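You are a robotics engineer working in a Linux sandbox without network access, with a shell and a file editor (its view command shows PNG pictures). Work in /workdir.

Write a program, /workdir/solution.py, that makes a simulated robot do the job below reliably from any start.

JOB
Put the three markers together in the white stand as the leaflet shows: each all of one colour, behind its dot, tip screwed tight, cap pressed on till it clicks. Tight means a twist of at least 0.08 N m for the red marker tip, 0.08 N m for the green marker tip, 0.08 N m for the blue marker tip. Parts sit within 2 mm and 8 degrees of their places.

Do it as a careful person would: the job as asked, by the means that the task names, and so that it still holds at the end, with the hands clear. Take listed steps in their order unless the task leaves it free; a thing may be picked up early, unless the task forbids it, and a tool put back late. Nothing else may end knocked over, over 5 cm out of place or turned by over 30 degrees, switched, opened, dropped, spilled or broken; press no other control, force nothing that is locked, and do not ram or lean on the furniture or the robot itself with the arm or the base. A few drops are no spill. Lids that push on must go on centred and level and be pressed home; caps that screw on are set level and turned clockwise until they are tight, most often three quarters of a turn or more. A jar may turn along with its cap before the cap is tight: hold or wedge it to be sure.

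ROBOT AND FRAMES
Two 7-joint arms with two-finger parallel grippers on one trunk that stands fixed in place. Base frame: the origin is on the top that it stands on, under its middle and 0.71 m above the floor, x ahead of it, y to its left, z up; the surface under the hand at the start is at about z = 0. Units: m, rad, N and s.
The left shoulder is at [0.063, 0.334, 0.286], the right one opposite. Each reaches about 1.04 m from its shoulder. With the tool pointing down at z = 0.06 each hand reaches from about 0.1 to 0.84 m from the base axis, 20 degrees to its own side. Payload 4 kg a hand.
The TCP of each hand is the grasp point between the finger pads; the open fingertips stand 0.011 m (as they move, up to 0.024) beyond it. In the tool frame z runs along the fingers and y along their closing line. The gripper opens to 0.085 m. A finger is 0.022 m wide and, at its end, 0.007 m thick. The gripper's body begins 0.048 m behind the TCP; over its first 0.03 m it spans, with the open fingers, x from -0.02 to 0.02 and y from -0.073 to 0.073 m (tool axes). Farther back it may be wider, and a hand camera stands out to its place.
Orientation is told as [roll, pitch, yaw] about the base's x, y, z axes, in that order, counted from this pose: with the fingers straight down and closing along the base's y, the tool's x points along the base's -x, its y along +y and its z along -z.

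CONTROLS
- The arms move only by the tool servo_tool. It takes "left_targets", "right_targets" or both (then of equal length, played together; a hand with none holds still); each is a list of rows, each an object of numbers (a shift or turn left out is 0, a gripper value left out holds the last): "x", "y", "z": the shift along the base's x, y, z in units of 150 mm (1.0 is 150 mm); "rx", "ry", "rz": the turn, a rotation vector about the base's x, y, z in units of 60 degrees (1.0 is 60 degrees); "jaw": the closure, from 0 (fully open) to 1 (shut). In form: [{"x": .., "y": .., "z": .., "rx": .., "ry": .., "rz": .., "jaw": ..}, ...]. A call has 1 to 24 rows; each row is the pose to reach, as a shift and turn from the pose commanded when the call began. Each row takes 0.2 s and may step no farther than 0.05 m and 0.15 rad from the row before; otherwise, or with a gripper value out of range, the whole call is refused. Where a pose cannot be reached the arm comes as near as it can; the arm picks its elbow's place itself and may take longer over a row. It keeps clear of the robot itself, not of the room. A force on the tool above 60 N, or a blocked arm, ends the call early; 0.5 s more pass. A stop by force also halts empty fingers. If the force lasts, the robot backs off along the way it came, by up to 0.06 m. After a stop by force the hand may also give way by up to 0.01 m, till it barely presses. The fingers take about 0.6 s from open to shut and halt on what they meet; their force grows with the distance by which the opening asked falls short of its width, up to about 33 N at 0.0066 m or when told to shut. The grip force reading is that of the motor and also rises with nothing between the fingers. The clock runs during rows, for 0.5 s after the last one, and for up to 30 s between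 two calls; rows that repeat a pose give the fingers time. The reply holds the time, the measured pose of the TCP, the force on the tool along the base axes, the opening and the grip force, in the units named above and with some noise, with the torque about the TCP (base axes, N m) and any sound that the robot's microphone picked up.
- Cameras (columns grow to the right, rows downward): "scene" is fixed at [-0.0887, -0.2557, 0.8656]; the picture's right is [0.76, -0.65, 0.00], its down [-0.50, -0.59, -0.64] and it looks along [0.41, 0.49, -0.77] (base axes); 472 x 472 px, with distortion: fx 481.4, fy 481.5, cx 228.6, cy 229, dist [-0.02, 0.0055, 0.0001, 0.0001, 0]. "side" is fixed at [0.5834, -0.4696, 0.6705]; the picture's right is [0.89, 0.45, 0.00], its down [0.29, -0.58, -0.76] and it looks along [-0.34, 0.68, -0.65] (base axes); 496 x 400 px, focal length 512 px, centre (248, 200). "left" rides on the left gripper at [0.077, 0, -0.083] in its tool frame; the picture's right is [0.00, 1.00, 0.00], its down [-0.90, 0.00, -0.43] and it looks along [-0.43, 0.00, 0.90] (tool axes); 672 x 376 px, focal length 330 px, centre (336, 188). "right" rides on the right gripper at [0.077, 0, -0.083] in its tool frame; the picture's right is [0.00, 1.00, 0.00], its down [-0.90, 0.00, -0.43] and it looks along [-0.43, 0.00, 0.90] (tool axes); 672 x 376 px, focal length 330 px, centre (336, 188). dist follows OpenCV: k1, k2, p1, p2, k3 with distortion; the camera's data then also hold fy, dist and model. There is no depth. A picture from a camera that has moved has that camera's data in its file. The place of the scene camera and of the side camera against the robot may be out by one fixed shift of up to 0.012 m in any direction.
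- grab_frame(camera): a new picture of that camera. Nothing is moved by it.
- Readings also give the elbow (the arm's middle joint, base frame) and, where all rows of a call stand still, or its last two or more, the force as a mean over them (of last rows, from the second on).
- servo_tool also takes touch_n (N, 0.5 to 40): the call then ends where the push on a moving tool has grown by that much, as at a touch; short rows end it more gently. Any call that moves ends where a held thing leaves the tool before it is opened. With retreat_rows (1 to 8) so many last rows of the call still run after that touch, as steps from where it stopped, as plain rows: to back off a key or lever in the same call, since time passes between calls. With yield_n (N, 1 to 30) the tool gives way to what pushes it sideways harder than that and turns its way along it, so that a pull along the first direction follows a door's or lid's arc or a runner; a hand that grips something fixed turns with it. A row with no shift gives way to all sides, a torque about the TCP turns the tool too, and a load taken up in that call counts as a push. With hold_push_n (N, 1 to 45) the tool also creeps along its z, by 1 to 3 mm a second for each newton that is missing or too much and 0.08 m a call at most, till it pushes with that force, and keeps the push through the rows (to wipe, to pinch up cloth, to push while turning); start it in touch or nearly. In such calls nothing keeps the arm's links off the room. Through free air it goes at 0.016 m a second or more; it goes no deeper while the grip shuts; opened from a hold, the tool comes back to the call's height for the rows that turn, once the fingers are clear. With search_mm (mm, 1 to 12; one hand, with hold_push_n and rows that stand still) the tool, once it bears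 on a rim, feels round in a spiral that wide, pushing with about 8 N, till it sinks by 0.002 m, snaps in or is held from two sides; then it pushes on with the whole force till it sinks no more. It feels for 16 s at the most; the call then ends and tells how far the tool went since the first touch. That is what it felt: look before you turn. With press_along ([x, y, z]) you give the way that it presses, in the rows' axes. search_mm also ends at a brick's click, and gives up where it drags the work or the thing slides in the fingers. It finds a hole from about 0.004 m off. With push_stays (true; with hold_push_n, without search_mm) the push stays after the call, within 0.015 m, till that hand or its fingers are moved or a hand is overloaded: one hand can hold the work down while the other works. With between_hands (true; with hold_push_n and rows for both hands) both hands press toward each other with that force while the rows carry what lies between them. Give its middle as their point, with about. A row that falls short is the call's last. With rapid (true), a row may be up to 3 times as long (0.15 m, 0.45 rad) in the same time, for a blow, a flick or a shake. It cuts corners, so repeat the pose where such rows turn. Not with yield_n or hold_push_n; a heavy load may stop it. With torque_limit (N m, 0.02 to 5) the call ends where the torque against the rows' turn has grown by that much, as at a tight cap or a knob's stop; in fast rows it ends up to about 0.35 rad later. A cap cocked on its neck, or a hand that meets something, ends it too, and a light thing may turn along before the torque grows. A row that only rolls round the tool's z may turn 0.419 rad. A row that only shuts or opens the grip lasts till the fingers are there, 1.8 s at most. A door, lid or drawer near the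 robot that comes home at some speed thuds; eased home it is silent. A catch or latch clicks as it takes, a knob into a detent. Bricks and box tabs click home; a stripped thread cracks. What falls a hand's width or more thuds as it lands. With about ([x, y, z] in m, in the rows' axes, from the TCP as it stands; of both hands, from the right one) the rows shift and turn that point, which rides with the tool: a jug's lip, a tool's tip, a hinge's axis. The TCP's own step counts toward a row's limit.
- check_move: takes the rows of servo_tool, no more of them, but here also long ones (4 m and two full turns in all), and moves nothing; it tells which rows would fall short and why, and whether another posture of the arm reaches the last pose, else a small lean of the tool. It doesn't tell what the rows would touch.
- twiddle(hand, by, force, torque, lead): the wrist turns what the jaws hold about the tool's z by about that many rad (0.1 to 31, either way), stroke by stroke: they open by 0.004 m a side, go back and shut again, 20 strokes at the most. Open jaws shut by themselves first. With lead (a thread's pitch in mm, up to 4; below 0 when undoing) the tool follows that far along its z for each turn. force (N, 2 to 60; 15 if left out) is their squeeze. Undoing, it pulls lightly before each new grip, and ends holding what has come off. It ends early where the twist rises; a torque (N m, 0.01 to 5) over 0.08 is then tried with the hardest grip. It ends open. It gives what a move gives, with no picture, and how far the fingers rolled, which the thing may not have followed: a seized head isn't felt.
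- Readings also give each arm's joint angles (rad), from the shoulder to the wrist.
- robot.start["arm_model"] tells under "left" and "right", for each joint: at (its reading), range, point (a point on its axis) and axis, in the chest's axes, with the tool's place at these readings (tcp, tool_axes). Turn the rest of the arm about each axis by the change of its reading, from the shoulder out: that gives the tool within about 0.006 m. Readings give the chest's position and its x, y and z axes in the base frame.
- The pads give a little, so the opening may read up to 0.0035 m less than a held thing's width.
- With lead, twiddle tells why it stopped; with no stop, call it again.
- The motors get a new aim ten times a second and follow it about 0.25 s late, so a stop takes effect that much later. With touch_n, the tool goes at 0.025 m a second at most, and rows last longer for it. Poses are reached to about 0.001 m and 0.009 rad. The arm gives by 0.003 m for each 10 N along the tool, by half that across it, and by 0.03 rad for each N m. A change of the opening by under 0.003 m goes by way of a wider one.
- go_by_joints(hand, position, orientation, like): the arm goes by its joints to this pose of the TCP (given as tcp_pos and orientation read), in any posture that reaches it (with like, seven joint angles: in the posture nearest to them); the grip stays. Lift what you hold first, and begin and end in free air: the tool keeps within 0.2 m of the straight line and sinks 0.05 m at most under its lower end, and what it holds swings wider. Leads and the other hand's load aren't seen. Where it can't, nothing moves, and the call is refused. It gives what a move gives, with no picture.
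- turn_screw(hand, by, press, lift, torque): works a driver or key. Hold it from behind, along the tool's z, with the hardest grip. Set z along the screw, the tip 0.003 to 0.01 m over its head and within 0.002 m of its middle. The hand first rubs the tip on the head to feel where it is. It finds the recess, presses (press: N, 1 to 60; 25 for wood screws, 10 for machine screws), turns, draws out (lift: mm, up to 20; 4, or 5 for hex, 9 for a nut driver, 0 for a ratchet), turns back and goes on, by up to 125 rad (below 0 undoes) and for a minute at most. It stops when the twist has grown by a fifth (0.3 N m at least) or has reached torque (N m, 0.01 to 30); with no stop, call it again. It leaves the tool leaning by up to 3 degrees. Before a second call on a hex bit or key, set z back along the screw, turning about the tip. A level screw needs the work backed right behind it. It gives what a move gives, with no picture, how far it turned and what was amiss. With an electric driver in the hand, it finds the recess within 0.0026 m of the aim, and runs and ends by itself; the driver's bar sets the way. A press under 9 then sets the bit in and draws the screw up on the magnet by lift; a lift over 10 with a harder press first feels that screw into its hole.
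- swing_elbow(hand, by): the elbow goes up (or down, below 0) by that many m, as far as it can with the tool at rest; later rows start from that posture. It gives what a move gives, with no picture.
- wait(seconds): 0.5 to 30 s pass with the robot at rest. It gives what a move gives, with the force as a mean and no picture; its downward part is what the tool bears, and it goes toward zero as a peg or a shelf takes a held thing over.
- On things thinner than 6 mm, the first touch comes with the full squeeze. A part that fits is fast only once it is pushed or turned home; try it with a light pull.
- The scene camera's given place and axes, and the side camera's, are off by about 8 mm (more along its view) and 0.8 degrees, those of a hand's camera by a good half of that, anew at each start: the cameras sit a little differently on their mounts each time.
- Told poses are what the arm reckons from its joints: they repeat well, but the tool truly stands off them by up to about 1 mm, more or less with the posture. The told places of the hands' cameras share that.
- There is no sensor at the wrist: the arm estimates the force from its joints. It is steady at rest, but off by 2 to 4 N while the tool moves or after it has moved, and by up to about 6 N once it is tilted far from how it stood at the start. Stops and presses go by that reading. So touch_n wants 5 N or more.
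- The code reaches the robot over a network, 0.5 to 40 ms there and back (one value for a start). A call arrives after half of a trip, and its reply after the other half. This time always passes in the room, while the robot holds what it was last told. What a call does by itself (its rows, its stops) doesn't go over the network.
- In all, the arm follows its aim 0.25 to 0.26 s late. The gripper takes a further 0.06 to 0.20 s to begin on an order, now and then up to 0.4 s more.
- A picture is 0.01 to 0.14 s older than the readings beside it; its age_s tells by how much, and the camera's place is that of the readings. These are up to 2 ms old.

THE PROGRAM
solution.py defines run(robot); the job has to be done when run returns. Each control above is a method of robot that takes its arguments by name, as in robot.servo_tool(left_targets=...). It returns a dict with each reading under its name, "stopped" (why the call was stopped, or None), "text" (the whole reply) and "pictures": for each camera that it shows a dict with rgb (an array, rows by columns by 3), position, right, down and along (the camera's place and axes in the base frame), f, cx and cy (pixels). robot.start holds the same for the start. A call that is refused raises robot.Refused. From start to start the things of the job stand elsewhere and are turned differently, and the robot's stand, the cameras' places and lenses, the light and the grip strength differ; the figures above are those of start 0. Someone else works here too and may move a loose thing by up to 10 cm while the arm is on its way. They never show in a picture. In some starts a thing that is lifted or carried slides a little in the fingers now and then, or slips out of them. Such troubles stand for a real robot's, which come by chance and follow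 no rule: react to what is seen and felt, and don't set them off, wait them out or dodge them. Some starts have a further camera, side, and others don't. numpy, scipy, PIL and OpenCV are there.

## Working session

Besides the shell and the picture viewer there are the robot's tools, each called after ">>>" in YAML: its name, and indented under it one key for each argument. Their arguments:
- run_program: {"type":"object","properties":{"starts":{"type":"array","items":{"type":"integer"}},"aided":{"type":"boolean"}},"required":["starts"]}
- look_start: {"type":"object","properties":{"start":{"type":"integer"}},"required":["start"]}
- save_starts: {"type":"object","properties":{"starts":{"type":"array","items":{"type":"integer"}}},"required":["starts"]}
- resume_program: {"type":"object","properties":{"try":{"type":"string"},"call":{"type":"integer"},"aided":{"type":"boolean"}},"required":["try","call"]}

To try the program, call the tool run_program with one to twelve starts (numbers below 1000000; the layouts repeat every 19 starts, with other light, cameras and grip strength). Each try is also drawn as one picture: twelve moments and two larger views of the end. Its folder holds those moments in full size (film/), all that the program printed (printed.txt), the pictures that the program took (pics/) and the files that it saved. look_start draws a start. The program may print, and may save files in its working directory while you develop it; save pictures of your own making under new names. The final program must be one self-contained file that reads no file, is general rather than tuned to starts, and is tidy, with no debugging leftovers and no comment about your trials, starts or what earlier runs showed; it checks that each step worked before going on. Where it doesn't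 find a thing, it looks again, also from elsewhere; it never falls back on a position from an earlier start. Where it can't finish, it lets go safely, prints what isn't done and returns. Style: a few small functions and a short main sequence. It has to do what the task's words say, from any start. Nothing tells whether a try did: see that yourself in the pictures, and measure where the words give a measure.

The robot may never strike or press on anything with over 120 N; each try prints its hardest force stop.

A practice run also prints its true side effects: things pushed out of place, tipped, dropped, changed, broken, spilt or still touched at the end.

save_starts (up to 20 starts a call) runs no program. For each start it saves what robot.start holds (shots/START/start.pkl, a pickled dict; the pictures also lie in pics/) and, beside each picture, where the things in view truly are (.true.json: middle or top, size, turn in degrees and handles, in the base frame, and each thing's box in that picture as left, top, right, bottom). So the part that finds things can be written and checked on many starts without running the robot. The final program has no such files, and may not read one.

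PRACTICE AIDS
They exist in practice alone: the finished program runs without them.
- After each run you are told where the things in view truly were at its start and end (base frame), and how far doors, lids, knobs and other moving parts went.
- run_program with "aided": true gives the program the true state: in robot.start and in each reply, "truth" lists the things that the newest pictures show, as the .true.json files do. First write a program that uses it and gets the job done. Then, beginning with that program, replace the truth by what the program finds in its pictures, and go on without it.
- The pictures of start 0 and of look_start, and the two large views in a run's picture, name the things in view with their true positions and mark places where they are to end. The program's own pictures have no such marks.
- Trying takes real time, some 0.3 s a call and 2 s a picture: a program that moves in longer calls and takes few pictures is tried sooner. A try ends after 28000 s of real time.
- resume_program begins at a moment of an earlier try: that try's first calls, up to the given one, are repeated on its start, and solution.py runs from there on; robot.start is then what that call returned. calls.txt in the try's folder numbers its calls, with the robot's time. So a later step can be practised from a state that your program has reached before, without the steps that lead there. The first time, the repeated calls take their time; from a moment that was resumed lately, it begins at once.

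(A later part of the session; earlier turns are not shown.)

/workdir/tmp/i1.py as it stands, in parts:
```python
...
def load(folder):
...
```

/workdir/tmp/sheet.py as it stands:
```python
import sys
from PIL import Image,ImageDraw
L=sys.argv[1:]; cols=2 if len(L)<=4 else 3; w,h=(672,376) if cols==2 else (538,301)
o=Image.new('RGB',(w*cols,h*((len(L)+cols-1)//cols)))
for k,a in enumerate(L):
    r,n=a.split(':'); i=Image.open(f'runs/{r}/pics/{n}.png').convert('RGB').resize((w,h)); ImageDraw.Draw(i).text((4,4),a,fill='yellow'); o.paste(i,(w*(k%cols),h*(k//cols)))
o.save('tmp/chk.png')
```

```bash
cd /workdir; for s in 345 347; do echo $s; python3 - <<EOF
import json,glob
for f in sorted(glob.glob('runs/024_start$s/pics/*.json'))[31:62]:
    p=json.load(open(f))['position']; print(f.split('/')[-1][:-5],[round(x,2) for x in p],end='; ')
print()
EOF
done
```

```text
345
105_right [0.38, -0.03, 0.23]; 112_right [0.18, -0.02, 0.13]; 115_right [0.18, -0.02, 0.09]; 126_right [0.55, -0.12, 0.23]; 143_left [0.2, -0.18, 0.18]; 146_left [0.2, -0.18, 0.14]; 156_left [0.44, 0.13, 0.17]; 168_left [0.44, 0.38, 0.11]; 171_left [0.44, 0.38, 0.07]; 181_left [0.47, 0.3, 0.23]; 191_left [0.5, 0.23, 0.25]; 194_left [0.5, 0.23, 0.21]; 207_left [0.23, 0.01, 0.28]; 219_right [0.6, -0.16, 0.25]; 222_right [0.6, -0.16, 0.21]; 232_right [0.27, 0.13, 0.28]; 244_right [0.24, 0.24, 0.25]; 247_right [0.24, 0.24, 0.21]; 257_right [0.33, -0.12, 0.28]; 266_right [0.37, -0.04, 0.35]; 269_right [0.24, 0.05, 0.36]; 274_right [0.31, 0.01, 0.26]; 278_right [0.31, 0.01, 0.23]; 286_right [0.23, -0.03, 0.37]; 296_right [0.31, 0.07, 0.26]; 299_right [0.31, 0.07, 0.23]; 308_right [0.23, 0.09, 0.37]; 317_right [0.38, 0.08, 0.26]; 320_right [0.38, 0.08, 0.23]; 329_right [0.23, 0.03, 0.37]; 340_right [0.24, 0.05,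 0.35]; 
347
106_right [0.35, -0.14, 0.23]; 112_right [0.51, -0.1, 0.23]; 116_right [0.51, -0.1, 0.19]; 134_left [0.45, 0.25, 0.35]; 138_left [0.53, 0.15, 0.35]; 141_left [0.4, 0.13, 0.35]; 148_left [0.46, 0.32, 0.11]; 152_left [0.46, 0.32, 0.07]; 162_left [0.47, 0.27, 0.26]; 174_left [0.54, 0.0, 0.2]; 177_left [0.54, 0.0, 0.17]; 187_left [0.48, 0.11, 0.21]; 199_right [0.47, 0.13, 0.22]; 203_right [0.47, 0.13, 0.18]; 216_right [0.31, 0.14, 0.15]; 228_left [0.55, 0.26, 0.25]; 231_left [0.55, 0.26, 0.21]; 241_left [0.22, -0.1, 0.28]; 253_left [0.42, 0.07, 0.25]; 256_left [0.42, 0.07, 0.21]; 268_left [0.27, -0.22, 0.28]; 277_left [0.32, -0.31, 0.25]; 280_left [0.32, -0.31, 0.21]; 290_left [0.32, 0.04, 0.28]; 298_left [0.32, 0.04, 0.28]; 307_left [0.36, -0.05, 0.35]; 310_left [0.23, -0.13, 0.35]; 315_left [0.31, -0.09, 0.26]; 319_left [0.31, -0.09, 0.22]; 327_left [0.22, -0.05, 0.37]; 337_left [0.37, -0.08, 0.26]; 
```

>>> run_program:
  starts: [348,349,350,351,352,353,354,355,356,357,358,359]

```text
start 348: the program ran to its end; ended at 768 s after 401 calls; force stops 0; side effects: none; picture: runs/025_start348/film.png
truly, at the start (base frame, m): marker stand middle [0.293, 0.002, 0.029], turned -91.0 degrees; red marker barrel middle [0.502, 0.109, 0.049], turned -65.0 degrees; red ink cartridge middle [0.371, 0.032, 0.049], turned -91.0 degrees; green marker barrel middle [0.279, 0.182, 0.049], turned 79.0 degrees; green ink cartridge middle [0.439, 0.03, 0.049], turned -91.0 degrees; blue marker barrel middle [0.328, 0.161, 0.049], turned 23.0 degrees; blue ink cartridge middle [0.37, -0.032, 0.049], turned -91.0 degrees; red marker tip middle [0.369, -0.096, 0.038], turned -91.0 degrees; red marker cap middle [0.21, 0.025, 0.037], turned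 114.0 degrees; green marker tip middle [0.218, -0.029, 0.038], turned -91.0 degrees; green marker cap middle [0.373, 0.096, 0.035], turned -91.0 degrees; blue marker tip middle [0.221, 0.099, 0.038], turned -91.0 degrees; blue marker cap middle [0.225, -0.108, 0.037], turned -167.0 degrees; olive gel pen cap middle [0.45, 0.164, 0.004], turned 81.0 degrees; frosted gel pen cap middle [0.369, 0.187, 0.004], turned -102.0 degrees; phone stand middle [0.452, -0.223, 0.037], turned -114.0 degrees
truly, at the end (base frame, m): marker stand middle [0.293, 0.002, 0.029], turned -91.0 degrees; red marker barrel middle [0.3, 0.059, 0.073], turned -91.0 degrees; red ink cartridge middle [0.3, 0.059, 0.088], turned -96.0 degrees; green marker barrel middle [0.298, 0.002, 0.073], turned -91.0 degrees; green ink cartridge middle [0.298, 0.001, 0.088], turned -110.0 degrees; blue marker barrel middle [0.297, -0.057, 0.073], turned -91.0 degrees; blue ink cartridge middle [0.297, -0.058, 0.088], turned -107.0 degrees; red marker tip middle [0.3, 0.059, 0.136], turned 113.0 degrees; red marker cap middle [0.3, 0.059, 0.149], turned 82.0 degrees; green marker tip middle [0.298, 0.002, 0.136], turned 74.0 degrees; green marker cap middle [0.298, 0.002, 0.149], turned -135.0 degrees; blue marker tip middle [0.297, -0.057, 0.136], turned 56.0 degrees; blue marker cap middle [0.297, -0.057, 0.149], turned -169.0 degrees; pen holder middle [0.477, 0.575, 0.051], turned -84.0 degrees; thick black marker middle [0.332, 0.503, 0.008], turned -97.0 degrees; wooden pen tray middle [0.285, -0.55, 0.012], turned 0.0 degrees
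All three markers are put together.

start 349: the program ran to its end; ended at 799 s after 428 calls; force stops 0; side effects: none; picture: runs/025_start349/film.png
truly, at the start (base frame, m): marker stand middle [0.299, 0.01, 0.029], turned -90.0 degrees; red marker barrel middle [0.51, 0.048, 0.049], turned 53.0 degrees; red ink cartridge middle [0.377, 0.042, 0.049], turned -90.0 degrees; green marker barrel middle [0.511, -0.078, 0.049], turned -65.0 degrees; green ink cartridge middle [0.445, 0.042, 0.049], turned -90.0 degrees; blue marker barrel middle [0.514, -0.008, 0.049], turned 59.0 degrees; blue ink cartridge middle [0.377, -0.022, 0.049], turned -90.0 degrees; red marker tip middle [0.377, -0.086, 0.038], turned -90.0 degrees; red marker cap middle [0.209, 0.036, 0.037], turned 1.0 degrees; green marker tip middle [0.225, -0.022, 0.038], turned -90.0 degrees; green marker cap middle [0.377, 0.106, 0.035], turned -90.0 degrees; blue marker tip middle [0.225, 0.106, 0.038], turned -90.0 degrees; blue marker cap middle [0.206, -0.081, 0.037], turned -123.0 degrees; olive gel pen cap middle [0.45, 0.164, 0.004], turned 81.0 degrees; frosted gel pen cap middle [0.369, 0.187, 0.004], turned -102.0 degrees; thick marker cap middle [0.342, 0.212, 0.007], turned -125.0 degrees
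truly, at the end (base frame, m): marker stand middle [0.299, 0.01, 0.029], turned -90.0 degrees; red marker barrel middle [0.305, 0.067, 0.073], turned -90.0 degrees; red ink cartridge middle [0.305, 0.067, 0.088], turned -111.0 degrees; green marker barrel middle [0.305, 0.01, 0.073], turned -90.0 degrees; green ink cartridge middle [0.305, 0.01, 0.088], turned -109.0 degrees; blue marker barrel middle [0.305, -0.048, 0.073], turned -90.0 degrees; blue ink cartridge middle [0.304, -0.048, 0.088], turned -93.0 degrees; red marker tip middle [0.305, 0.067, 0.136], turned 120.0 degrees; red marker cap middle [0.305, 0.067, 0.149], turned -18.0 degrees; green marker tip middle [0.305, 0.01, 0.136], turned 85.0 degrees; green marker cap middle [0.305, 0.01, 0.149], turned -136.0 degrees; blue marker tip middle [0.305, -0.048, 0.136], turned 90.0 degrees; blue marker cap middle [0.305, -0.048, 0.149], turned -175.0 degrees; pen holder middle [0.477, 0.575, 0.051], turned -84.0 degrees; thick black marker middle [0.332, 0.503, 0.008], turned -97.0 degrees; wooden pen tray middle [0.285, -0.55, 0.012], turned 0.0 degrees
the blue cap does not show where it was
All three markers are put together.

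start 350: the program ran to its end; ended at 801 s after 424 calls; force stops 0; side effects: none; picture: runs/025_start350/film.png
truly, at the start (base frame, m): marker stand middle [0.299, 0.11, 0.029], turned -90.0 degrees; red marker barrel middle [0.298, -0.071, 0.049], turned -149.0 degrees; red ink cartridge middle [0.377, 0.142, 0.049], turned -90.0 degrees; green marker barrel middle [0.505, 0.006, 0.049], turned 143.0 degrees; green ink cartridge middle [0.445, 0.142, 0.049], turned -90.0 degrees; blue marker barrel middle [0.512, 0.095, 0.049], turned -94.0 degrees; blue ink cartridge middle [0.377, 0.078, 0.049], turned -90.0 degrees; red marker tip middle [0.377, 0.014, 0.038], turned -90.0 degrees; red marker cap middle [0.214, 0.155, 0.037], turned -144.0 degrees; green marker tip middle [0.225, 0.078, 0.038], turned -90.0 degrees; green marker cap middle [0.361, 0.213, 0.029], turned -102.0 degrees; blue marker tip middle [0.216, 0.206, 0.04], turned -121.0 degrees; blue marker cap middle [0.225, 0.014, 0.035], turned -90.0 degrees; marker leaflet middle [0.658, 0.25, 0.133], turned -90.0 degrees; long grey twin marker cap middle [0.363, 0.427, 0.012], turned -88.0 degrees; charcoal pencil guard middle [0.369, 0.443, 0.004], turned -88.0 degrees
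truly, at the end (base frame, m): marker stand middle [0.299, 0.11, 0.029], turned -90.0 degrees; red marker barrel middle [0.305, 0.168, 0.073], turned -90.0 degrees; red ink cartridge middle [0.305, 0.168, 0.088], turned -92.0 degrees; green marker barrel middle [0.305, 0.11, 0.073], turned -89.0 degrees; green ink cartridge middle [0.305, 0.109, 0.088], turned -113.0 degrees; blue marker barrel middle [0.304, 0.052, 0.073], turned -91.0 degrees; blue ink cartridge middle [0.305, 0.051, 0.088], turned -111.0 degrees; red marker tip middle [0.305, 0.168, 0.136], turned 121.0 degrees; red marker cap middle [0.305, 0.168, 0.149], turned -158.0 degrees; green marker tip middle [0.305, 0.11, 0.136], turned 87.0 degrees; green marker cap middle [0.305, 0.11, 0.149], turned 44.0 degrees; blue marker tip middle [0.304, 0.052, 0.136], turned 66.0 degrees; blue marker cap middle [0.304, 0.052, 0.149], turned -112.0 degrees; black sign pen middle [0.357, 0.539, 0.005], turned -99.0 degrees; grey twin-tip pen middle [0.337, 0.556, 0.004], turned -100.0 degrees; peach gel pen middle [0.346, 0.565, 0.005], turned -99.0 degrees
All three markers are put together.

start 351: the program ran to its end; ended at 792 s after 411 calls; force stops 0; side effects: none; picture: runs/025_start351/film.png
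truly, at the start (base frame, m): marker stand middle [0.3, -0.038, 0.029], turned 91.0 degrees; red marker barrel middle [0.518, 0.064, 0.049], turned 107.0 degrees; red ink cartridge middle [0.379, 0.011, 0.049], turned -90.0 degrees; green marker barrel middle [0.333, 0.168, 0.049], turned 159.0 degrees; green ink cartridge middle [0.447, 0.012, 0.049], turned -90.0 degrees; blue marker barrel middle [0.446, 0.232, 0.013], turned -2.0 degrees; blue ink cartridge middle [0.38, -0.053, 0.049], turned -90.0 degrees; red marker tip middle [0.38, -0.117, 0.038], turned -90.0 degrees; red marker cap middle [0.227, 0.011, 0.035], turned -90.0 degrees; green marker tip middle [0.21, -0.067, 0.04], turned -178.0 degrees; green marker cap middle [0.379, 0.075, 0.035], turned -90.0 degrees; blue marker tip middle [0.227, 0.075, 0.038], turned -90.0 degrees; blue marker cap middle [0.228, -0.117, 0.035], turned -90.0 degrees; phone stand middle [0.452, -0.223, 0.037], turned -114.0 degrees; olive gel pen cap middle [0.45, 0.164, 0.004], turned 81.0 degrees; marker leaflet middle [0.659, 0.124, 0.133], turned -93.0 degrees
truly, at the end (base frame, m): marker stand middle [0.3, -0.038, 0.029], turned 91.0 degrees; red marker barrel middle [0.295, -0.096, 0.073], turned 92.0 degrees; red ink cartridge middle [0.295, -0.097, 0.088], turned -102.0 degrees; green marker barrel middle [0.294, -0.038, 0.073], turned 91.0 degrees; green ink cartridge middle [0.293, -0.038, 0.088], turned -121.0 degrees; blue marker barrel middle [0.292, 0.02, 0.073], turned 91.0 degrees; blue ink cartridge middle [0.293, 0.02, 0.088], turned -108.0 degrees; red marker tip middle [0.295, -0.096, 0.136], turned 83.0 degrees; red marker cap middle [0.295, -0.096, 0.149], turned -179.0 degrees; green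 marker tip middle [0.294, -0.038, 0.136], turned 14.0 degrees; green marker cap middle [0.294, -0.038, 0.149], turned -97.0 degrees; blue marker tip middle [0.292, 0.02, 0.136], turned 56.0 degrees; blue marker cap middle [0.292, 0.02, 0.149], turned -118.0 degrees; pen holder middle [0.477, 0.575, 0.051], turned -84.0 degrees; thick black marker middle [0.332, 0.503, 0.008], turned -97.0 degrees; wooden pen tray middle [0.285, -0.55, 0.012], turned 0.0 degrees
truly, parts that move: right table drawer slides from 0 (shut) to 280 (open) mm: 0 at the start, 0 to 0 on the way, 0 at the end
All three markers are put together.

start 352: the program ran to its end; ended at 766 s after 396 calls; force stops 0; side effects: none; picture: runs/025_start352/film.png
truly, at the start (base frame, m): marker stand middle [0.299, -0.09, 0.029], turned -90.0 degrees; red marker barrel middle [0.286, 0.073, 0.049], turned -75.0 degrees; red ink cartridge middle [0.377, -0.058, 0.049], turned -90.0 degrees; green marker barrel middle [0.377, -0.265, 0.049], turned 54.0 degrees; green ink cartridge middle [0.445, -0.058, 0.049], turned -90.0 degrees; blue marker barrel middle [0.43, -0.237, 0.049], turned -103.0 degrees; blue ink cartridge middle [0.377, -0.122, 0.049], turned -90.0 degrees; red marker tip middle [0.377, -0.186, 0.038], turned -90.0 degrees; red marker cap middle [0.215, -0.069, 0.037], turned 34.0 degrees; green marker tip middle [0.225, -0.122, 0.038], turned -90.0 degrees; green marker cap middle [0.377, 0.006, 0.035], turned -90.0 degrees; blue marker tip middle [0.225, 0.006, 0.038], turned -90.0 degrees; blue marker cap middle [0.225, -0.186, 0.035], turned -90.0 degrees; phone stand middle [0.452, -0.323, 0.037], turned -114.0 degrees; scribble pad middle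 [0.275, -0.385, 0.005], turned -94.0 degrees; marker leaflet middle [0.645, 0.063, 0.133], turned -88.0 degrees
truly, at the end (base frame, m): marker stand middle [0.299, -0.09, 0.029], turned -90.0 degrees; red marker barrel middle [0.305, -0.033, 0.073], turned -91.0 degrees; red ink cartridge middle [0.304, -0.033, 0.088], turned -73.0 degrees; green marker barrel middle [0.304, -0.091, 0.073], turned -90.0 degrees; green ink cartridge middle [0.305, -0.091, 0.088], turned -76.0 degrees; blue marker barrel middle [0.304, -0.149, 0.073], turned -91.0 degrees; blue ink cartridge middle [0.304, -0.149, 0.088], turned -90.0 degrees; red marker tip middle [0.305, -0.033, 0.136], turned 131.0 degrees; red marker cap middle [0.305, -0.033, 0.149], turned 50.0 degrees; green marker tip middle [0.304, -0.091, 0.136], turned -153.0 degrees; green marker cap middle [0.304, -0.091, 0.149], turned -108.0 degrees; blue marker tip middle [0.304, -0.149, 0.136], turned 106.0 degrees; blue marker cap middle [0.304, -0.149, 0.149], turned -17.0 degrees; pen holder middle [0.477, 0.475, 0.051], turned -84.0 degrees; grey rollerball pen middle [0.334, 0.465, 0.005], turned -92.0 degrees; olive gel pen middle [0.333, 0.429, 0.004], turned -94.0 degrees
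truly, parts that move: right table drawer slides from 0 (shut) to 280 (open) mm: 0 at the start, 0 to 0 on the way, 0 at the end
All three markers are put together.

start 353: the program ran to its end; ended at 765 s after 398 calls; force stops 0; side effects: none; picture: runs/025_start353/film.png
truly, at the start (base frame, m): marker stand middle [0.249, 0.01, 0.029], turned -90.0 degrees; red marker barrel middle [0.395, 0.224, 0.049], turned -115.0 degrees; red ink cartridge middle [0.327, 0.042, 0.049], turned -90.0 degrees; green marker barrel middle [0.223, 0.18, 0.049], turned 88.0 degrees; green ink cartridge middle [0.395, 0.042, 0.049], turned -90.0 degrees; blue marker barrel middle [0.15, -0.14, 0.049], turned 20.0 degrees; blue ink cartridge middle [0.327, -0.022, 0.049], turned -90.0 degrees; red marker tip middle [0.338, -0.079, 0.04], turned -172.0 degrees; red marker cap middle [0.175, 0.042, 0.035], turned -90.0 degrees; green marker tip middle [0.175, -0.022, 0.038], turned -90.0 degrees; green marker cap middle [0.327, 0.106, 0.035], turned -90.0 degrees; blue marker tip middle [0.175, 0.106, 0.038], turned -90.0 degrees; blue marker cap middle [0.175, -0.086, 0.035], turned -90.0 degrees; phone stand middle [0.402, -0.223, 0.037], turned -114.0 degrees; marker leaflet middle [0.6, 0.147, 0.133], turned -84.0 degrees; flask lid middle [0.717, -0.138, 0.147], turned -90.0 degrees
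truly, at the end (base frame, m): marker stand middle [0.249, 0.01, 0.029], turned -90.0 degrees; red marker barrel middle [0.255, 0.068, 0.073], turned -91.0 degrees; red ink cartridge middle [0.255, 0.068, 0.088], turned -89.0 degrees; green marker barrel middle [0.255, 0.01, 0.073], turned -92.0 degrees; green ink cartridge middle [0.255, 0.01, 0.088], turned -110.0 degrees; blue marker barrel middle [0.255, -0.048, 0.073], turned -89.0 degrees; blue ink cartridge middle [0.255, -0.048, 0.088], turned -103.0 degrees; red marker tip middle [0.255, 0.068, 0.136], turned 23.0 degrees; red marker cap middle [0.255, 0.068, 0.149], turned -118.0 degrees; green marker tip middle [0.255, 0.01, 0.136], turned 77.0 degrees; green marker cap middle [0.255, 0.01, 0.149], turned -114.0 degrees; blue marker tip middle [0.255, -0.048, 0.136], turned 97.0 degrees; blue marker cap middle [0.255, -0.048, 0.149], turned -75.0 degrees; pen holder middle [0.427, 0.575, 0.051], turned -84.0 degrees; aqua click pen middle [0.35, 0.506, 0.005], turned -104.0 degrees; thick black marker middle [0.282, 0.503, 0.008], turned -97.0 degrees
All three markers are put together.

start 354: the program ran to its end; ended at 804 s after 442 calls; force stops 0; side effects: none; picture: runs/025_start354/film.png
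truly, at the start (base frame, m): marker stand middle [0.249, 0.11, 0.029], turned -90.0 degrees; red marker barrel middle [0.459, -0.026, 0.049], turned -67.0 degrees; red ink cartridge middle [0.327, 0.142, 0.049], turned -90.0 degrees; green marker barrel middle [0.401, 0.294, 0.049], turned -112.0 degrees; green ink cartridge middle [0.395, 0.142, 0.049], turned -90.0 degrees; blue marker barrel middle [0.336, 0.348, 0.013], turned -94.0 degrees; blue ink cartridge middle [0.327, 0.078, 0.049], turned -90.0 degrees; red marker tip middle [0.319, -0.001, 0.04], turned -129.0 degrees; red marker cap middle [0.17, 0.123, 0.037], turned 137.0 degrees; green marker tip middle [0.175, 0.078, 0.038], turned -90.0 degrees; green marker cap middle [0.316, 0.199, 0.037], turned 5.0 degrees; blue marker tip middle [0.175, 0.206, 0.038], turned -90.0 degrees; blue marker cap middle [0.175, 0.014, 0.035], turned -90.0 degrees; pen holder middle [0.427, 0.675, 0.051], turned -84.0 degrees; aqua click pen middle [0.35, 0.606, 0.005], turned -104.0 degrees; long grey twin marker cap middle [0.313, 0.427, 0.012], turned -88.0 degrees
truly, at the end (base frame, m): marker stand middle [0.249, 0.11, 0.029], turned -90.0 degrees; red marker barrel middle [0.255, 0.168, 0.073], turned -89.0 degrees; red ink cartridge middle [0.256, 0.168, 0.088], turned -86.0 degrees; green marker barrel middle [0.255, 0.11, 0.073], turned -90.0 degrees; green ink cartridge middle [0.255, 0.109, 0.088], turned -113.0 degrees; blue marker barrel middle [0.255, 0.052, 0.073], turned -90.0 degrees; blue ink cartridge middle [0.256, 0.051, 0.088], turned -109.0 degrees; red marker tip middle [0.255, 0.168, 0.136], turned 88.0 degrees; red marker cap middle [0.255, 0.168, 0.149], turned 134.0 degrees;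 green marker tip middle [0.255, 0.11, 0.136], turned 81.0 degrees; green marker cap middle [0.255, 0.11, 0.149], turned -44.0 degrees; blue marker tip middle [0.255, 0.052, 0.136], turned 95.0 degrees; blue marker cap middle [0.255, 0.052, 0.149], turned -42.0 degrees; black sign pen middle [0.307, 0.539, 0.005], turned -99.0 degrees; black double marker middle [0.317, 0.572, 0.005], turned -99.0 degrees; pen holder middle [0.427, 0.675, 0.051], turned -84.0 degrees
truly, parts that move: right table drawer slides from 0 (shut) to 280 (open) mm: 0 at the start, 0 to 0 on the way, 0 at the end
All three markers are put together.

start 355: the program ran to its end; ended at 822 s after 436 calls; force stops 0; side effects: none; picture: runs/025_start355/film.png
truly, at the start (base frame, m): marker stand middle [0.313, -0.076, 0.029], turned -90.0 degrees; red marker barrel middle [0.187, -0.22, 0.013], turned 130.0 degrees; red ink cartridge middle [0.391, -0.044, 0.049], turned -90.0 degrees; green marker barrel middle [0.395, -0.235, 0.049], turned 67.0 degrees; green ink cartridge middle [0.459, -0.044, 0.049], turned -90.0 degrees; blue marker barrel middle [0.217, 0.098, 0.049], turned 172.0 degrees; blue ink cartridge middle [0.391, -0.108, 0.049], turned -90.0 degrees; red marker tip middle [0.391, -0.172, 0.038], turned -90.0 degrees; red marker cap middle [0.225, -0.032, 0.037], turned -128.0 degrees; green marker tip middle [0.225, -0.088, 0.04], turned 72.0 degrees; green marker cap middle [0.391, 0.02, 0.035], turned -90.0 degrees; blue marker tip middle [0.239, 0.02, 0.038], turned -90.0 degrees; blue marker cap middle [0.239, -0.172, 0.035], turned -90.0 degrees; phone stand middle [0.452, -0.323, 0.037], turned -114.0 degrees; scribble pad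 middle [0.236, -0.392, 0.005], turned -79.0 degrees; olive gel pen cap middle [0.45, 0.064, 0.004], turned 81.0 degrees
truly, at the end (base frame, m): marker stand middle [0.313, -0.076, 0.029], turned -90.0 degrees; red marker barrel middle [0.319, -0.018, 0.073], turned -91.0 degrees; red ink cartridge middle [0.319, -0.019, 0.088], turned -75.0 degrees; green marker barrel middle [0.319, -0.076, 0.073], turned -91.0 degrees; green ink cartridge middle [0.319, -0.077, 0.088], turned -82.0 degrees; blue marker barrel middle [0.319, -0.134, 0.073], turned -88.0 degrees; blue ink cartridge middle [0.319, -0.133, 0.088], turned -83.0 degrees; red marker tip middle [0.319, -0.018, 0.136], turned 130.0 degrees; red marker cap middle [0.319, -0.018, 0.149], turned -120.0 degrees; green marker tip middle [0.319, -0.076, 0.136], turned -95.0 degrees; green marker cap middle [0.319, -0.076, 0.149], turned -105.0 degrees; blue marker tip middle [0.319, -0.134, 0.136], turned 109.0 degrees; blue marker cap middle [0.319, -0.134, 0.149], turned -19.0 degrees; pen holder middle [0.477, 0.475, 0.051], turned -84.0 degrees; grey rollerball pen middle [0.334, 0.465, 0.005], turned -92.0 degrees; olive gel pen middle [0.333, 0.429, 0.004], turned -94.0 degrees
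All three markers are put together.

start 356: the program ran to its end; ended at 748 s after 387 calls; force stops 0; side effects: none; picture: runs/025_start356/film.png
truly, at the start (base frame, m): marker stand middle [0.299, 0.06, 0.029], turned -90.0 degrees; red marker barrel middle [0.507, 0.033, 0.049], turned -145.0 degrees; red ink cartridge middle [0.377, 0.092, 0.049], turned -90.0 degrees; green marker barrel middle [0.504, 0.197, 0.049], turned 70.0 degrees; green ink cartridge middle [0.445, 0.092, 0.049], turned -90.0 degrees; blue marker barrel middle [0.42, -0.09, 0.049], turned -79.0 degrees; blue ink cartridge middle [0.377, 0.028, 0.049], turned -90.0 degrees; red marker tip middle [0.364, -0.023, 0.04], turned 105.0 degrees; red marker cap middle [0.232, 0.079, 0.037], turned -47.0 degrees; green marker tip middle [0.225, 0.028, 0.038], turned -90.0 degrees; green marker cap middle [0.377, 0.156, 0.035], turned -90.0 degrees; blue marker tip middle [0.225, 0.156, 0.038], turned -90.0 degrees; blue marker cap middle [0.225, -0.036, 0.035], turned -90.0 degrees; frosted gel pen cap middle [0.369, 0.237, 0.004], turned -102.0 degrees; thick marker cap middle [0.342, 0.262, 0.007], turned -125.0 degrees; olive gel pen cap middle [0.45, 0.214, 0.004], turned 81.0 degrees
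truly, at the end (base frame, m): marker stand middle [0.299, 0.06, 0.029], turned -90.0 degrees; red marker barrel middle [0.305, 0.119, 0.073], turned -90.0 degrees; red ink cartridge middle [0.306, 0.119, 0.088], turned -108.0 degrees; green marker barrel middle [0.305, 0.06, 0.073], turned -92.0 degrees; green ink cartridge middle [0.305, 0.06, 0.088], turned -109.0 degrees; blue marker barrel middle [0.305, 0.002, 0.073], turned -90.0 degrees; blue ink cartridge middle [0.304, 0.002, 0.088], turned -107.0 degrees; red marker tip middle [0.305, 0.119, 0.136], turned 133.0 degrees; red marker cap middle [0.305, 0.119, 0.149], turned -126.0 degrees; green marker tip middle [0.305, 0.06, 0.136], turned 75.0 degrees; green marker cap middle [0.305, 0.06, 0.149], turned -135.0 degrees; blue marker tip middle [0.305, 0.002, 0.136], turned 66.0 degrees; blue marker cap middle [0.305, 0.002, 0.149], turned -106.0 degrees; thick black marker middle [0.332, 0.553, 0.008], turned -97.0 degrees; long double marker cap middle [0.302, 0.533, 0.006], turned 81.0 degrees; peach gel pen middle [0.346, 0.515, 0.005], turned -99.0 degrees
truly, parts that move: right table drawer slides from 0 (shut) to 280 (open) mm: 0 at the start, 0 to 0 on the way, 0 at the end
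All three markers are put together.

start 357: the program ran to its end; ended at 785 s after 419 calls; force stops 0; side effects: none; picture: runs/025_start357/film.png
truly, at the start (base frame, m): marker stand middle [0.299, 0.11, 0.029], turned -90.0 degrees; red marker barrel middle [0.261, 0.258, 0.049], turned -31.0 degrees; red ink cartridge middle [0.377, 0.142, 0.049], turned -90.0 degrees; green marker barrel middle [0.332, -0.036, 0.049], turned -176.0 degrees; green ink cartridge middle [0.445, 0.142, 0.049], turned -90.0 degrees; blue marker barrel middle [0.502, 0.175, 0.049], turned 28.0 degrees; blue ink cartridge middle [0.377, 0.078, 0.049], turned -90.0 degrees; red marker tip middle [0.377, 0.014, 0.038], turned -90.0 degrees; red marker cap middle [0.214, 0.155, 0.037], turned -118.0 degrees; green marker tip middle [0.225, 0.078, 0.038], turned -90.0 degrees; green marker cap middle [0.377, 0.206, 0.035], turned -90.0 degrees; blue marker tip middle [0.225, 0.206, 0.038], turned -90.0 degrees; blue marker cap middle [0.205, 0.03, 0.037], turned -163.0 degrees; phone stand middle [0.452, -0.123, 0.037], turned -114.0 degrees; scribble pad middle [0.275, -0.185, 0.005], turned -94.0 degrees; flask lid middle [0.767, -0.038, 0.147], turned -90.0 degrees
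truly, at the end (base frame, m): marker stand middle [0.299, 0.11, 0.029], turned -90.0 degrees; red marker barrel middle [0.305, 0.168, 0.073], turned -88.0 degrees; red ink cartridge middle [0.306, 0.168, 0.088], turned -92.0 degrees; green marker barrel middle [0.305, 0.11, 0.073], turned -90.0 degrees; green ink cartridge middle [0.306, 0.109, 0.088], turned -109.0 degrees; blue marker barrel middle [0.305, 0.052, 0.073], turned -89.0 degrees; blue ink cartridge middle [0.305, 0.052, 0.088], turned -84.0 degrees; red marker tip middle [0.305, 0.168, 0.136], turned 122.0 degrees; red marker cap middle [0.305, 0.168, 0.149], turned -133.0 degrees; green marker tip middle [0.305, 0.11, 0.136], turned 94.0 degrees; green marker cap middle [0.305, 0.11, 0.149], turned -139.0 degrees; blue marker tip middle [0.305, 0.052, 0.136], turned 121.0 degrees; blue marker cap middle [0.305, 0.052, 0.149], turned -179.0 degrees; black sign pen middle [0.357, 0.539, 0.005], turned -99.0 degrees; grey twin-tip pen middle [0.337, 0.556, 0.004], turned -100.0 degrees; peach gel pen middle [0.346, 0.565, 0.005], turned -99.0 degrees
truly, parts that move: right table drawer slides from 0 (shut) to 280 (open) mm: 0 at the start, 0 to 0 on the way, 0 at the end
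All three markers are put together.

start 358: the program ran to its end; ended at 764 s after 397 calls; force stops 0; side effects: none; picture: runs/025_start358/film.png
truly, at the start (base frame, m): marker stand middle [0.299, 0.01, 0.029], turned -90.0 degrees; red marker barrel middle [0.472, -0.136, 0.049], turned -1.0 degrees; red ink cartridge middle [0.377, 0.042, 0.049], turned -90.0 degrees; green marker barrel middle [0.376, 0.164, 0.049], turned -102.0 degrees; green ink cartridge middle [0.445, 0.042, 0.049], turned -90.0 degrees; blue marker barrel middle [0.231, -0.141, 0.049], turned 175.0 degrees; blue ink cartridge middle [0.377, -0.022, 0.049], turned -90.0 degrees; red marker tip middle [0.359, -0.091, 0.04], turned -150.0 degrees; red marker cap middle [0.212, 0.041, 0.037], turned -63.0 degrees; green marker tip middle [0.226, -0.032, 0.04], turned 79.0 degrees; green marker cap middle [0.377, 0.106, 0.035], turned -90.0 degrees; blue marker tip middle [0.225, 0.106, 0.038], turned -90.0 degrees; blue marker cap middle [0.225, -0.086, 0.035], turned -90.0 degrees; phone stand middle [0.452, -0.223, 0.037], turned -114.0 degrees; thick marker cap middle [0.342, 0.213, 0.007], turned -125.0 degrees; frosted gel pen cap middle [0.369, 0.187, 0.004], turned -102.0 degrees
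truly, at the end (base frame, m): marker stand middle [0.299, 0.01, 0.029], turned -90.0 degrees; red marker barrel middle [0.305, 0.068, 0.073], turned -91.0 degrees; red ink cartridge middle [0.305, 0.068, 0.088], turned -107.0 degrees; green marker barrel middle [0.305, 0.01, 0.073], turned -90.0 degrees; green ink cartridge middle [0.305, 0.01, 0.088], turned -99.0 degrees; blue marker barrel middle [0.305, -0.048, 0.073], turned -90.0 degrees; blue ink cartridge middle [0.305, -0.049, 0.088], turned -111.0 degrees; red marker tip middle [0.305, 0.068, 0.136], turned 67.0 degrees; red marker cap middle [0.305, 0.068, 0.149], turned -28.0 degrees; green marker tip middle [0.305, 0.01, 0.136], turned -134.0 degrees; green marker cap middle [0.305, 0.01, 0.149], turned -119.0 degrees; blue marker tip middle [0.305, -0.048, 0.136], turned 97.0 degrees; blue marker cap middle [0.305, -0.048, 0.149], turned -15.0 degrees; pen holder middle [0.477, 0.576, 0.051], turned -83.0 degrees; thick black marker middle [0.332, 0.503, 0.008], turned -97.0 degrees; olive gel pen middle [0.333, 0.529, 0.004], turned -94.0 degrees
All three markers are put together.

start 359: the program ran to its end; ended at 792 s after 426 calls; force stops 0; side effects: none; picture: runs/025_start359/film.png
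truly, at the start (base frame, m): marker stand middle [0.249, 0.06, 0.029], turned -90.0 degrees; red marker barrel middle [0.198, -0.062, 0.029], turned 168.0 degrees; red ink cartridge middle [0.327, 0.092, 0.049], turned -90.0 degrees; green marker barrel middle [0.319, -0.125, 0.049], turned -59.0 degrees; green ink cartridge middle [0.395, 0.092, 0.049], turned -90.0 degrees; blue marker barrel middle [0.453, 0.075, 0.049], turned -123.0 degrees; blue ink cartridge middle [0.327, 0.028, 0.049], turned -90.0 degrees; red marker tip middle [0.327, -0.036, 0.038], turned -90.0 degrees; red marker cap middle [0.182, 0.107, 0.037], turned -2.0 degrees; green marker tip middle [0.175, 0.028, 0.038], turned -90.0 degrees; green marker cap middle [0.327, 0.156, 0.035], turned -90.0 degrees; blue marker tip middle [0.175, 0.156, 0.038], turned -90.0 degrees; blue marker cap middle [0.171, -0.022, 0.037], turned -104.0 degrees; phone stand middle [0.402, -0.173, 0.037], turned -114.0 degrees; marker leaflet middle [0.603, 0.182, 0.133], turned -92.0 degrees; flask lid middle [0.717, -0.088, 0.147], turned -90.0 degrees
truly, at the end (base frame, m): marker stand middle [0.249, 0.06, 0.029], turned -90.0 degrees; red marker barrel middle [0.255, 0.117, 0.073], turned -90.0 degrees; red ink cartridge middle [0.256, 0.117, 0.088], turned -102.0 degrees; green marker barrel middle [0.255, 0.06, 0.073], turned -90.0 degrees; green ink cartridge middle [0.256, 0.06, 0.088], turned -107.0 degrees; blue marker barrel middle [0.255, 0.002, 0.073], turned -89.0 degrees; blue ink cartridge middle [0.255, 0.002, 0.088], turned -107.0 degrees; red marker tip middle [0.255, 0.117, 0.136], turned 115.0 degrees; red marker cap middle [0.255, 0.117, 0.149], turned -25.0 degrees; green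 marker tip middle [0.255, 0.06, 0.136], turned 90.0 degrees; green marker cap middle [0.255, 0.06, 0.149], turned -121.0 degrees; blue marker tip middle [0.255, 0.002, 0.136], turned 85.0 degrees; blue marker cap middle [0.255, 0.002, 0.149], turned -96.0 degrees; pen holder middle [0.427, 0.625, 0.051], turned -84.0 degrees; black brush pen middle [0.323, 0.534, 0.005], turned -98.0 degrees; black double marker middle [0.317, 0.522, 0.005], turned -99.0 degrees
All three markers are put together.
```

```bash
cd /workdir; python3 - <<'EOF'
import json,glob
for r,lo,hi in (('024_start345',27,36),('025_start349',84,200)):
    fs=sorted(glob.glob(f'runs/{r}/pics/*.json'))
    for f in (fs[30:34]+fs[-22:] if '345' in r else fs[-20:]):
        p=json.load(open(f))['position']; print(f.split('/')[-1][:-5],[round(x,2) for x in p],end='; ')
    print('\n')
EOF
cmp solution.py final_v3.py && echo same
```

```text
101_right [0.36, 0.06, 0.25]; 105_right [0.38, -0.03, 0.23]; 112_right [0.18, -0.02, 0.13]; 115_right [0.18, -0.02, 0.09]; 388_right [0.25, 0.12, 0.32]; 406_right [0.17, 0.02, 0.21]; 409_right [0.17, 0.02, 0.17]; 418_right [0.29, 0.08, 0.32]; 432_right [0.37, -0.04, 0.35]; 435_right [0.24, 0.05, 0.35]; 440_right [0.31, 0.14, 0.21]; 443_right [0.31, 0.14, 0.18]; 452_right [0.25, 0.06, 0.35]; 463_left [0.51, 0.25, 0.2]; 466_left [0.51, 0.25, 0.16]; 473_left [0.42, 0.26, 0.35]; 476_left [0.54, 0.32, 0.35]; 479_left [0.42, 0.39, 0.35]; 485_left [0.51, 0.39, 0.2]; 488_left [0.51, 0.39, 0.16]; 496_left [0.3, -0.12, 0.35]; 505_left [0.16, 0.01, 0.22]; 508_left [0.16, 0.01, 0.18]; 516_left [0.27, 0.0, 0.35]; 525_left [0.24, -0.04, 0.35]; 528_left [0.37, 0.06, 0.35]; 

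349_right [0.2, 0.05, 0.17]; 358_right [0.29, 0.08, 0.31]; 370_right [0.37, -0.04, 0.35]; 373_right [0.25, 0.05, 0.35]; 378_right [0.14, 0.07, 0.21]; 381_right [0.14, 0.07, 0.18]; 391_right [0.25, 0.12, 0.35]; 400_right [0.31, 0.13, 0.21]; 403_right [0.3, 0.13, 0.17]; 412_right [0.27, 0.08, 0.35]; 424_left [0.15, -0.14, 0.21]; 427_left [0.15, -0.14, 0.17]; 434_left [0.13, -0.07, 0.35]; 437_left [0.23, -0.15, 0.35]; 440_left [0.25, -0.02, 0.35]; 446_left [0.3, -0.11, 0.21]; 449_left [0.3, -0.11, 0.17]; 457_left [0.3, -0.12, 0.35]; 465_left [0.24, -0.04, 0.35]; 468_left [0.37, 0.06, 0.35]; 

same
```

```bash
cd /workdir; python3 tmp/sheet.py 024_start345:{463,466,528}_left 025_start349:{424,427,468}_left 024_start347:116_right 024_start347:{138,310}_left
```

```text
(no output)
```

View /workdir/tmp/chk.png

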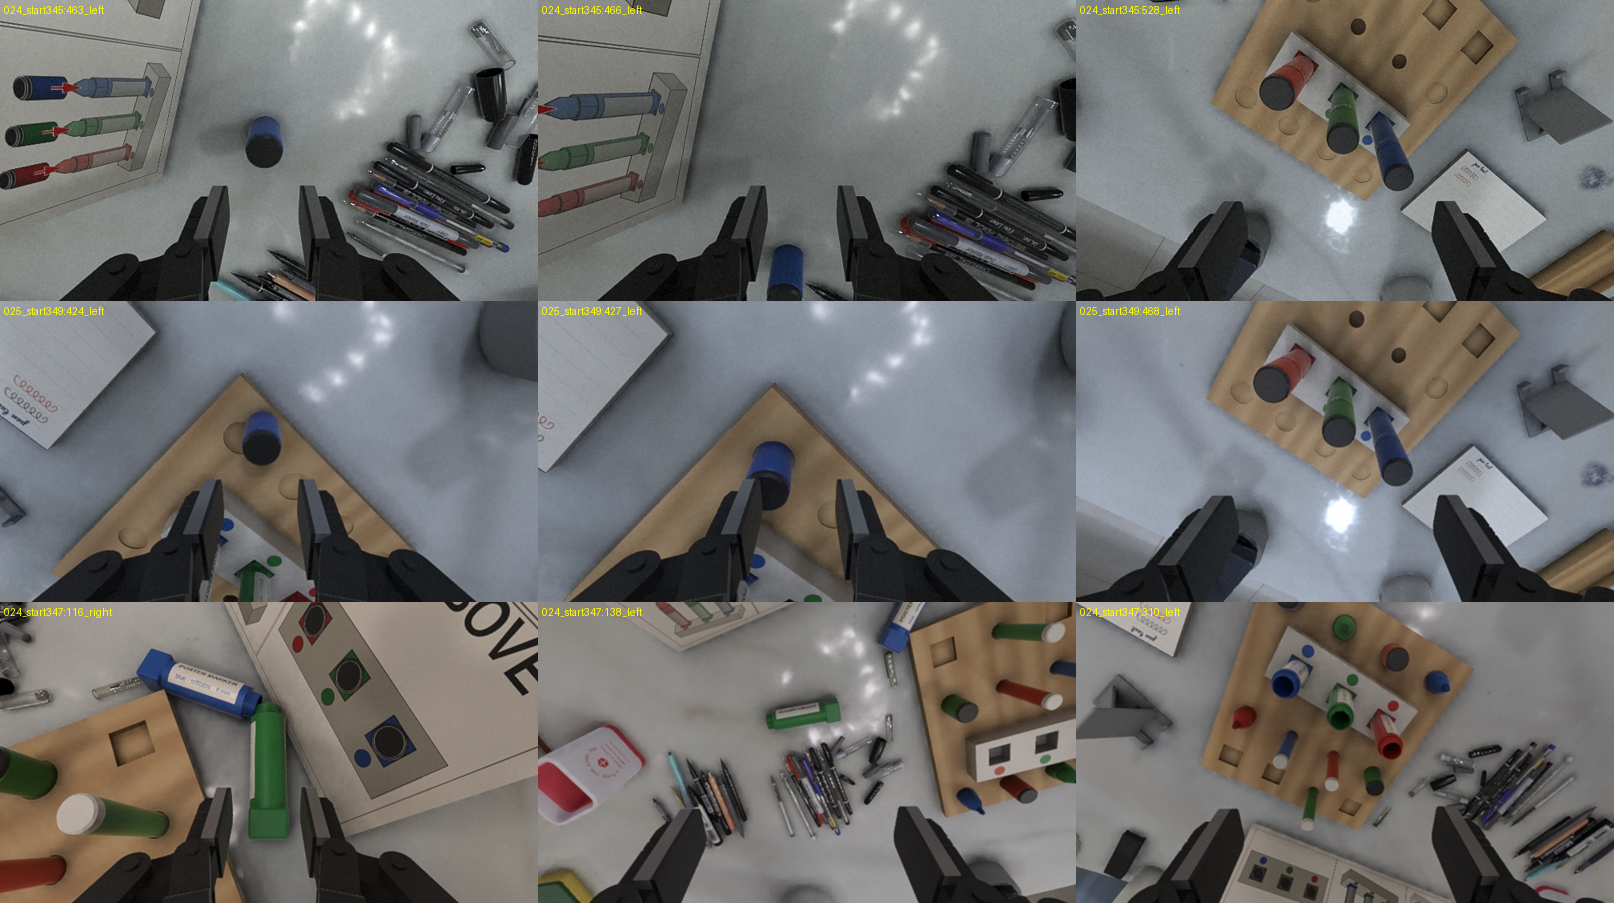

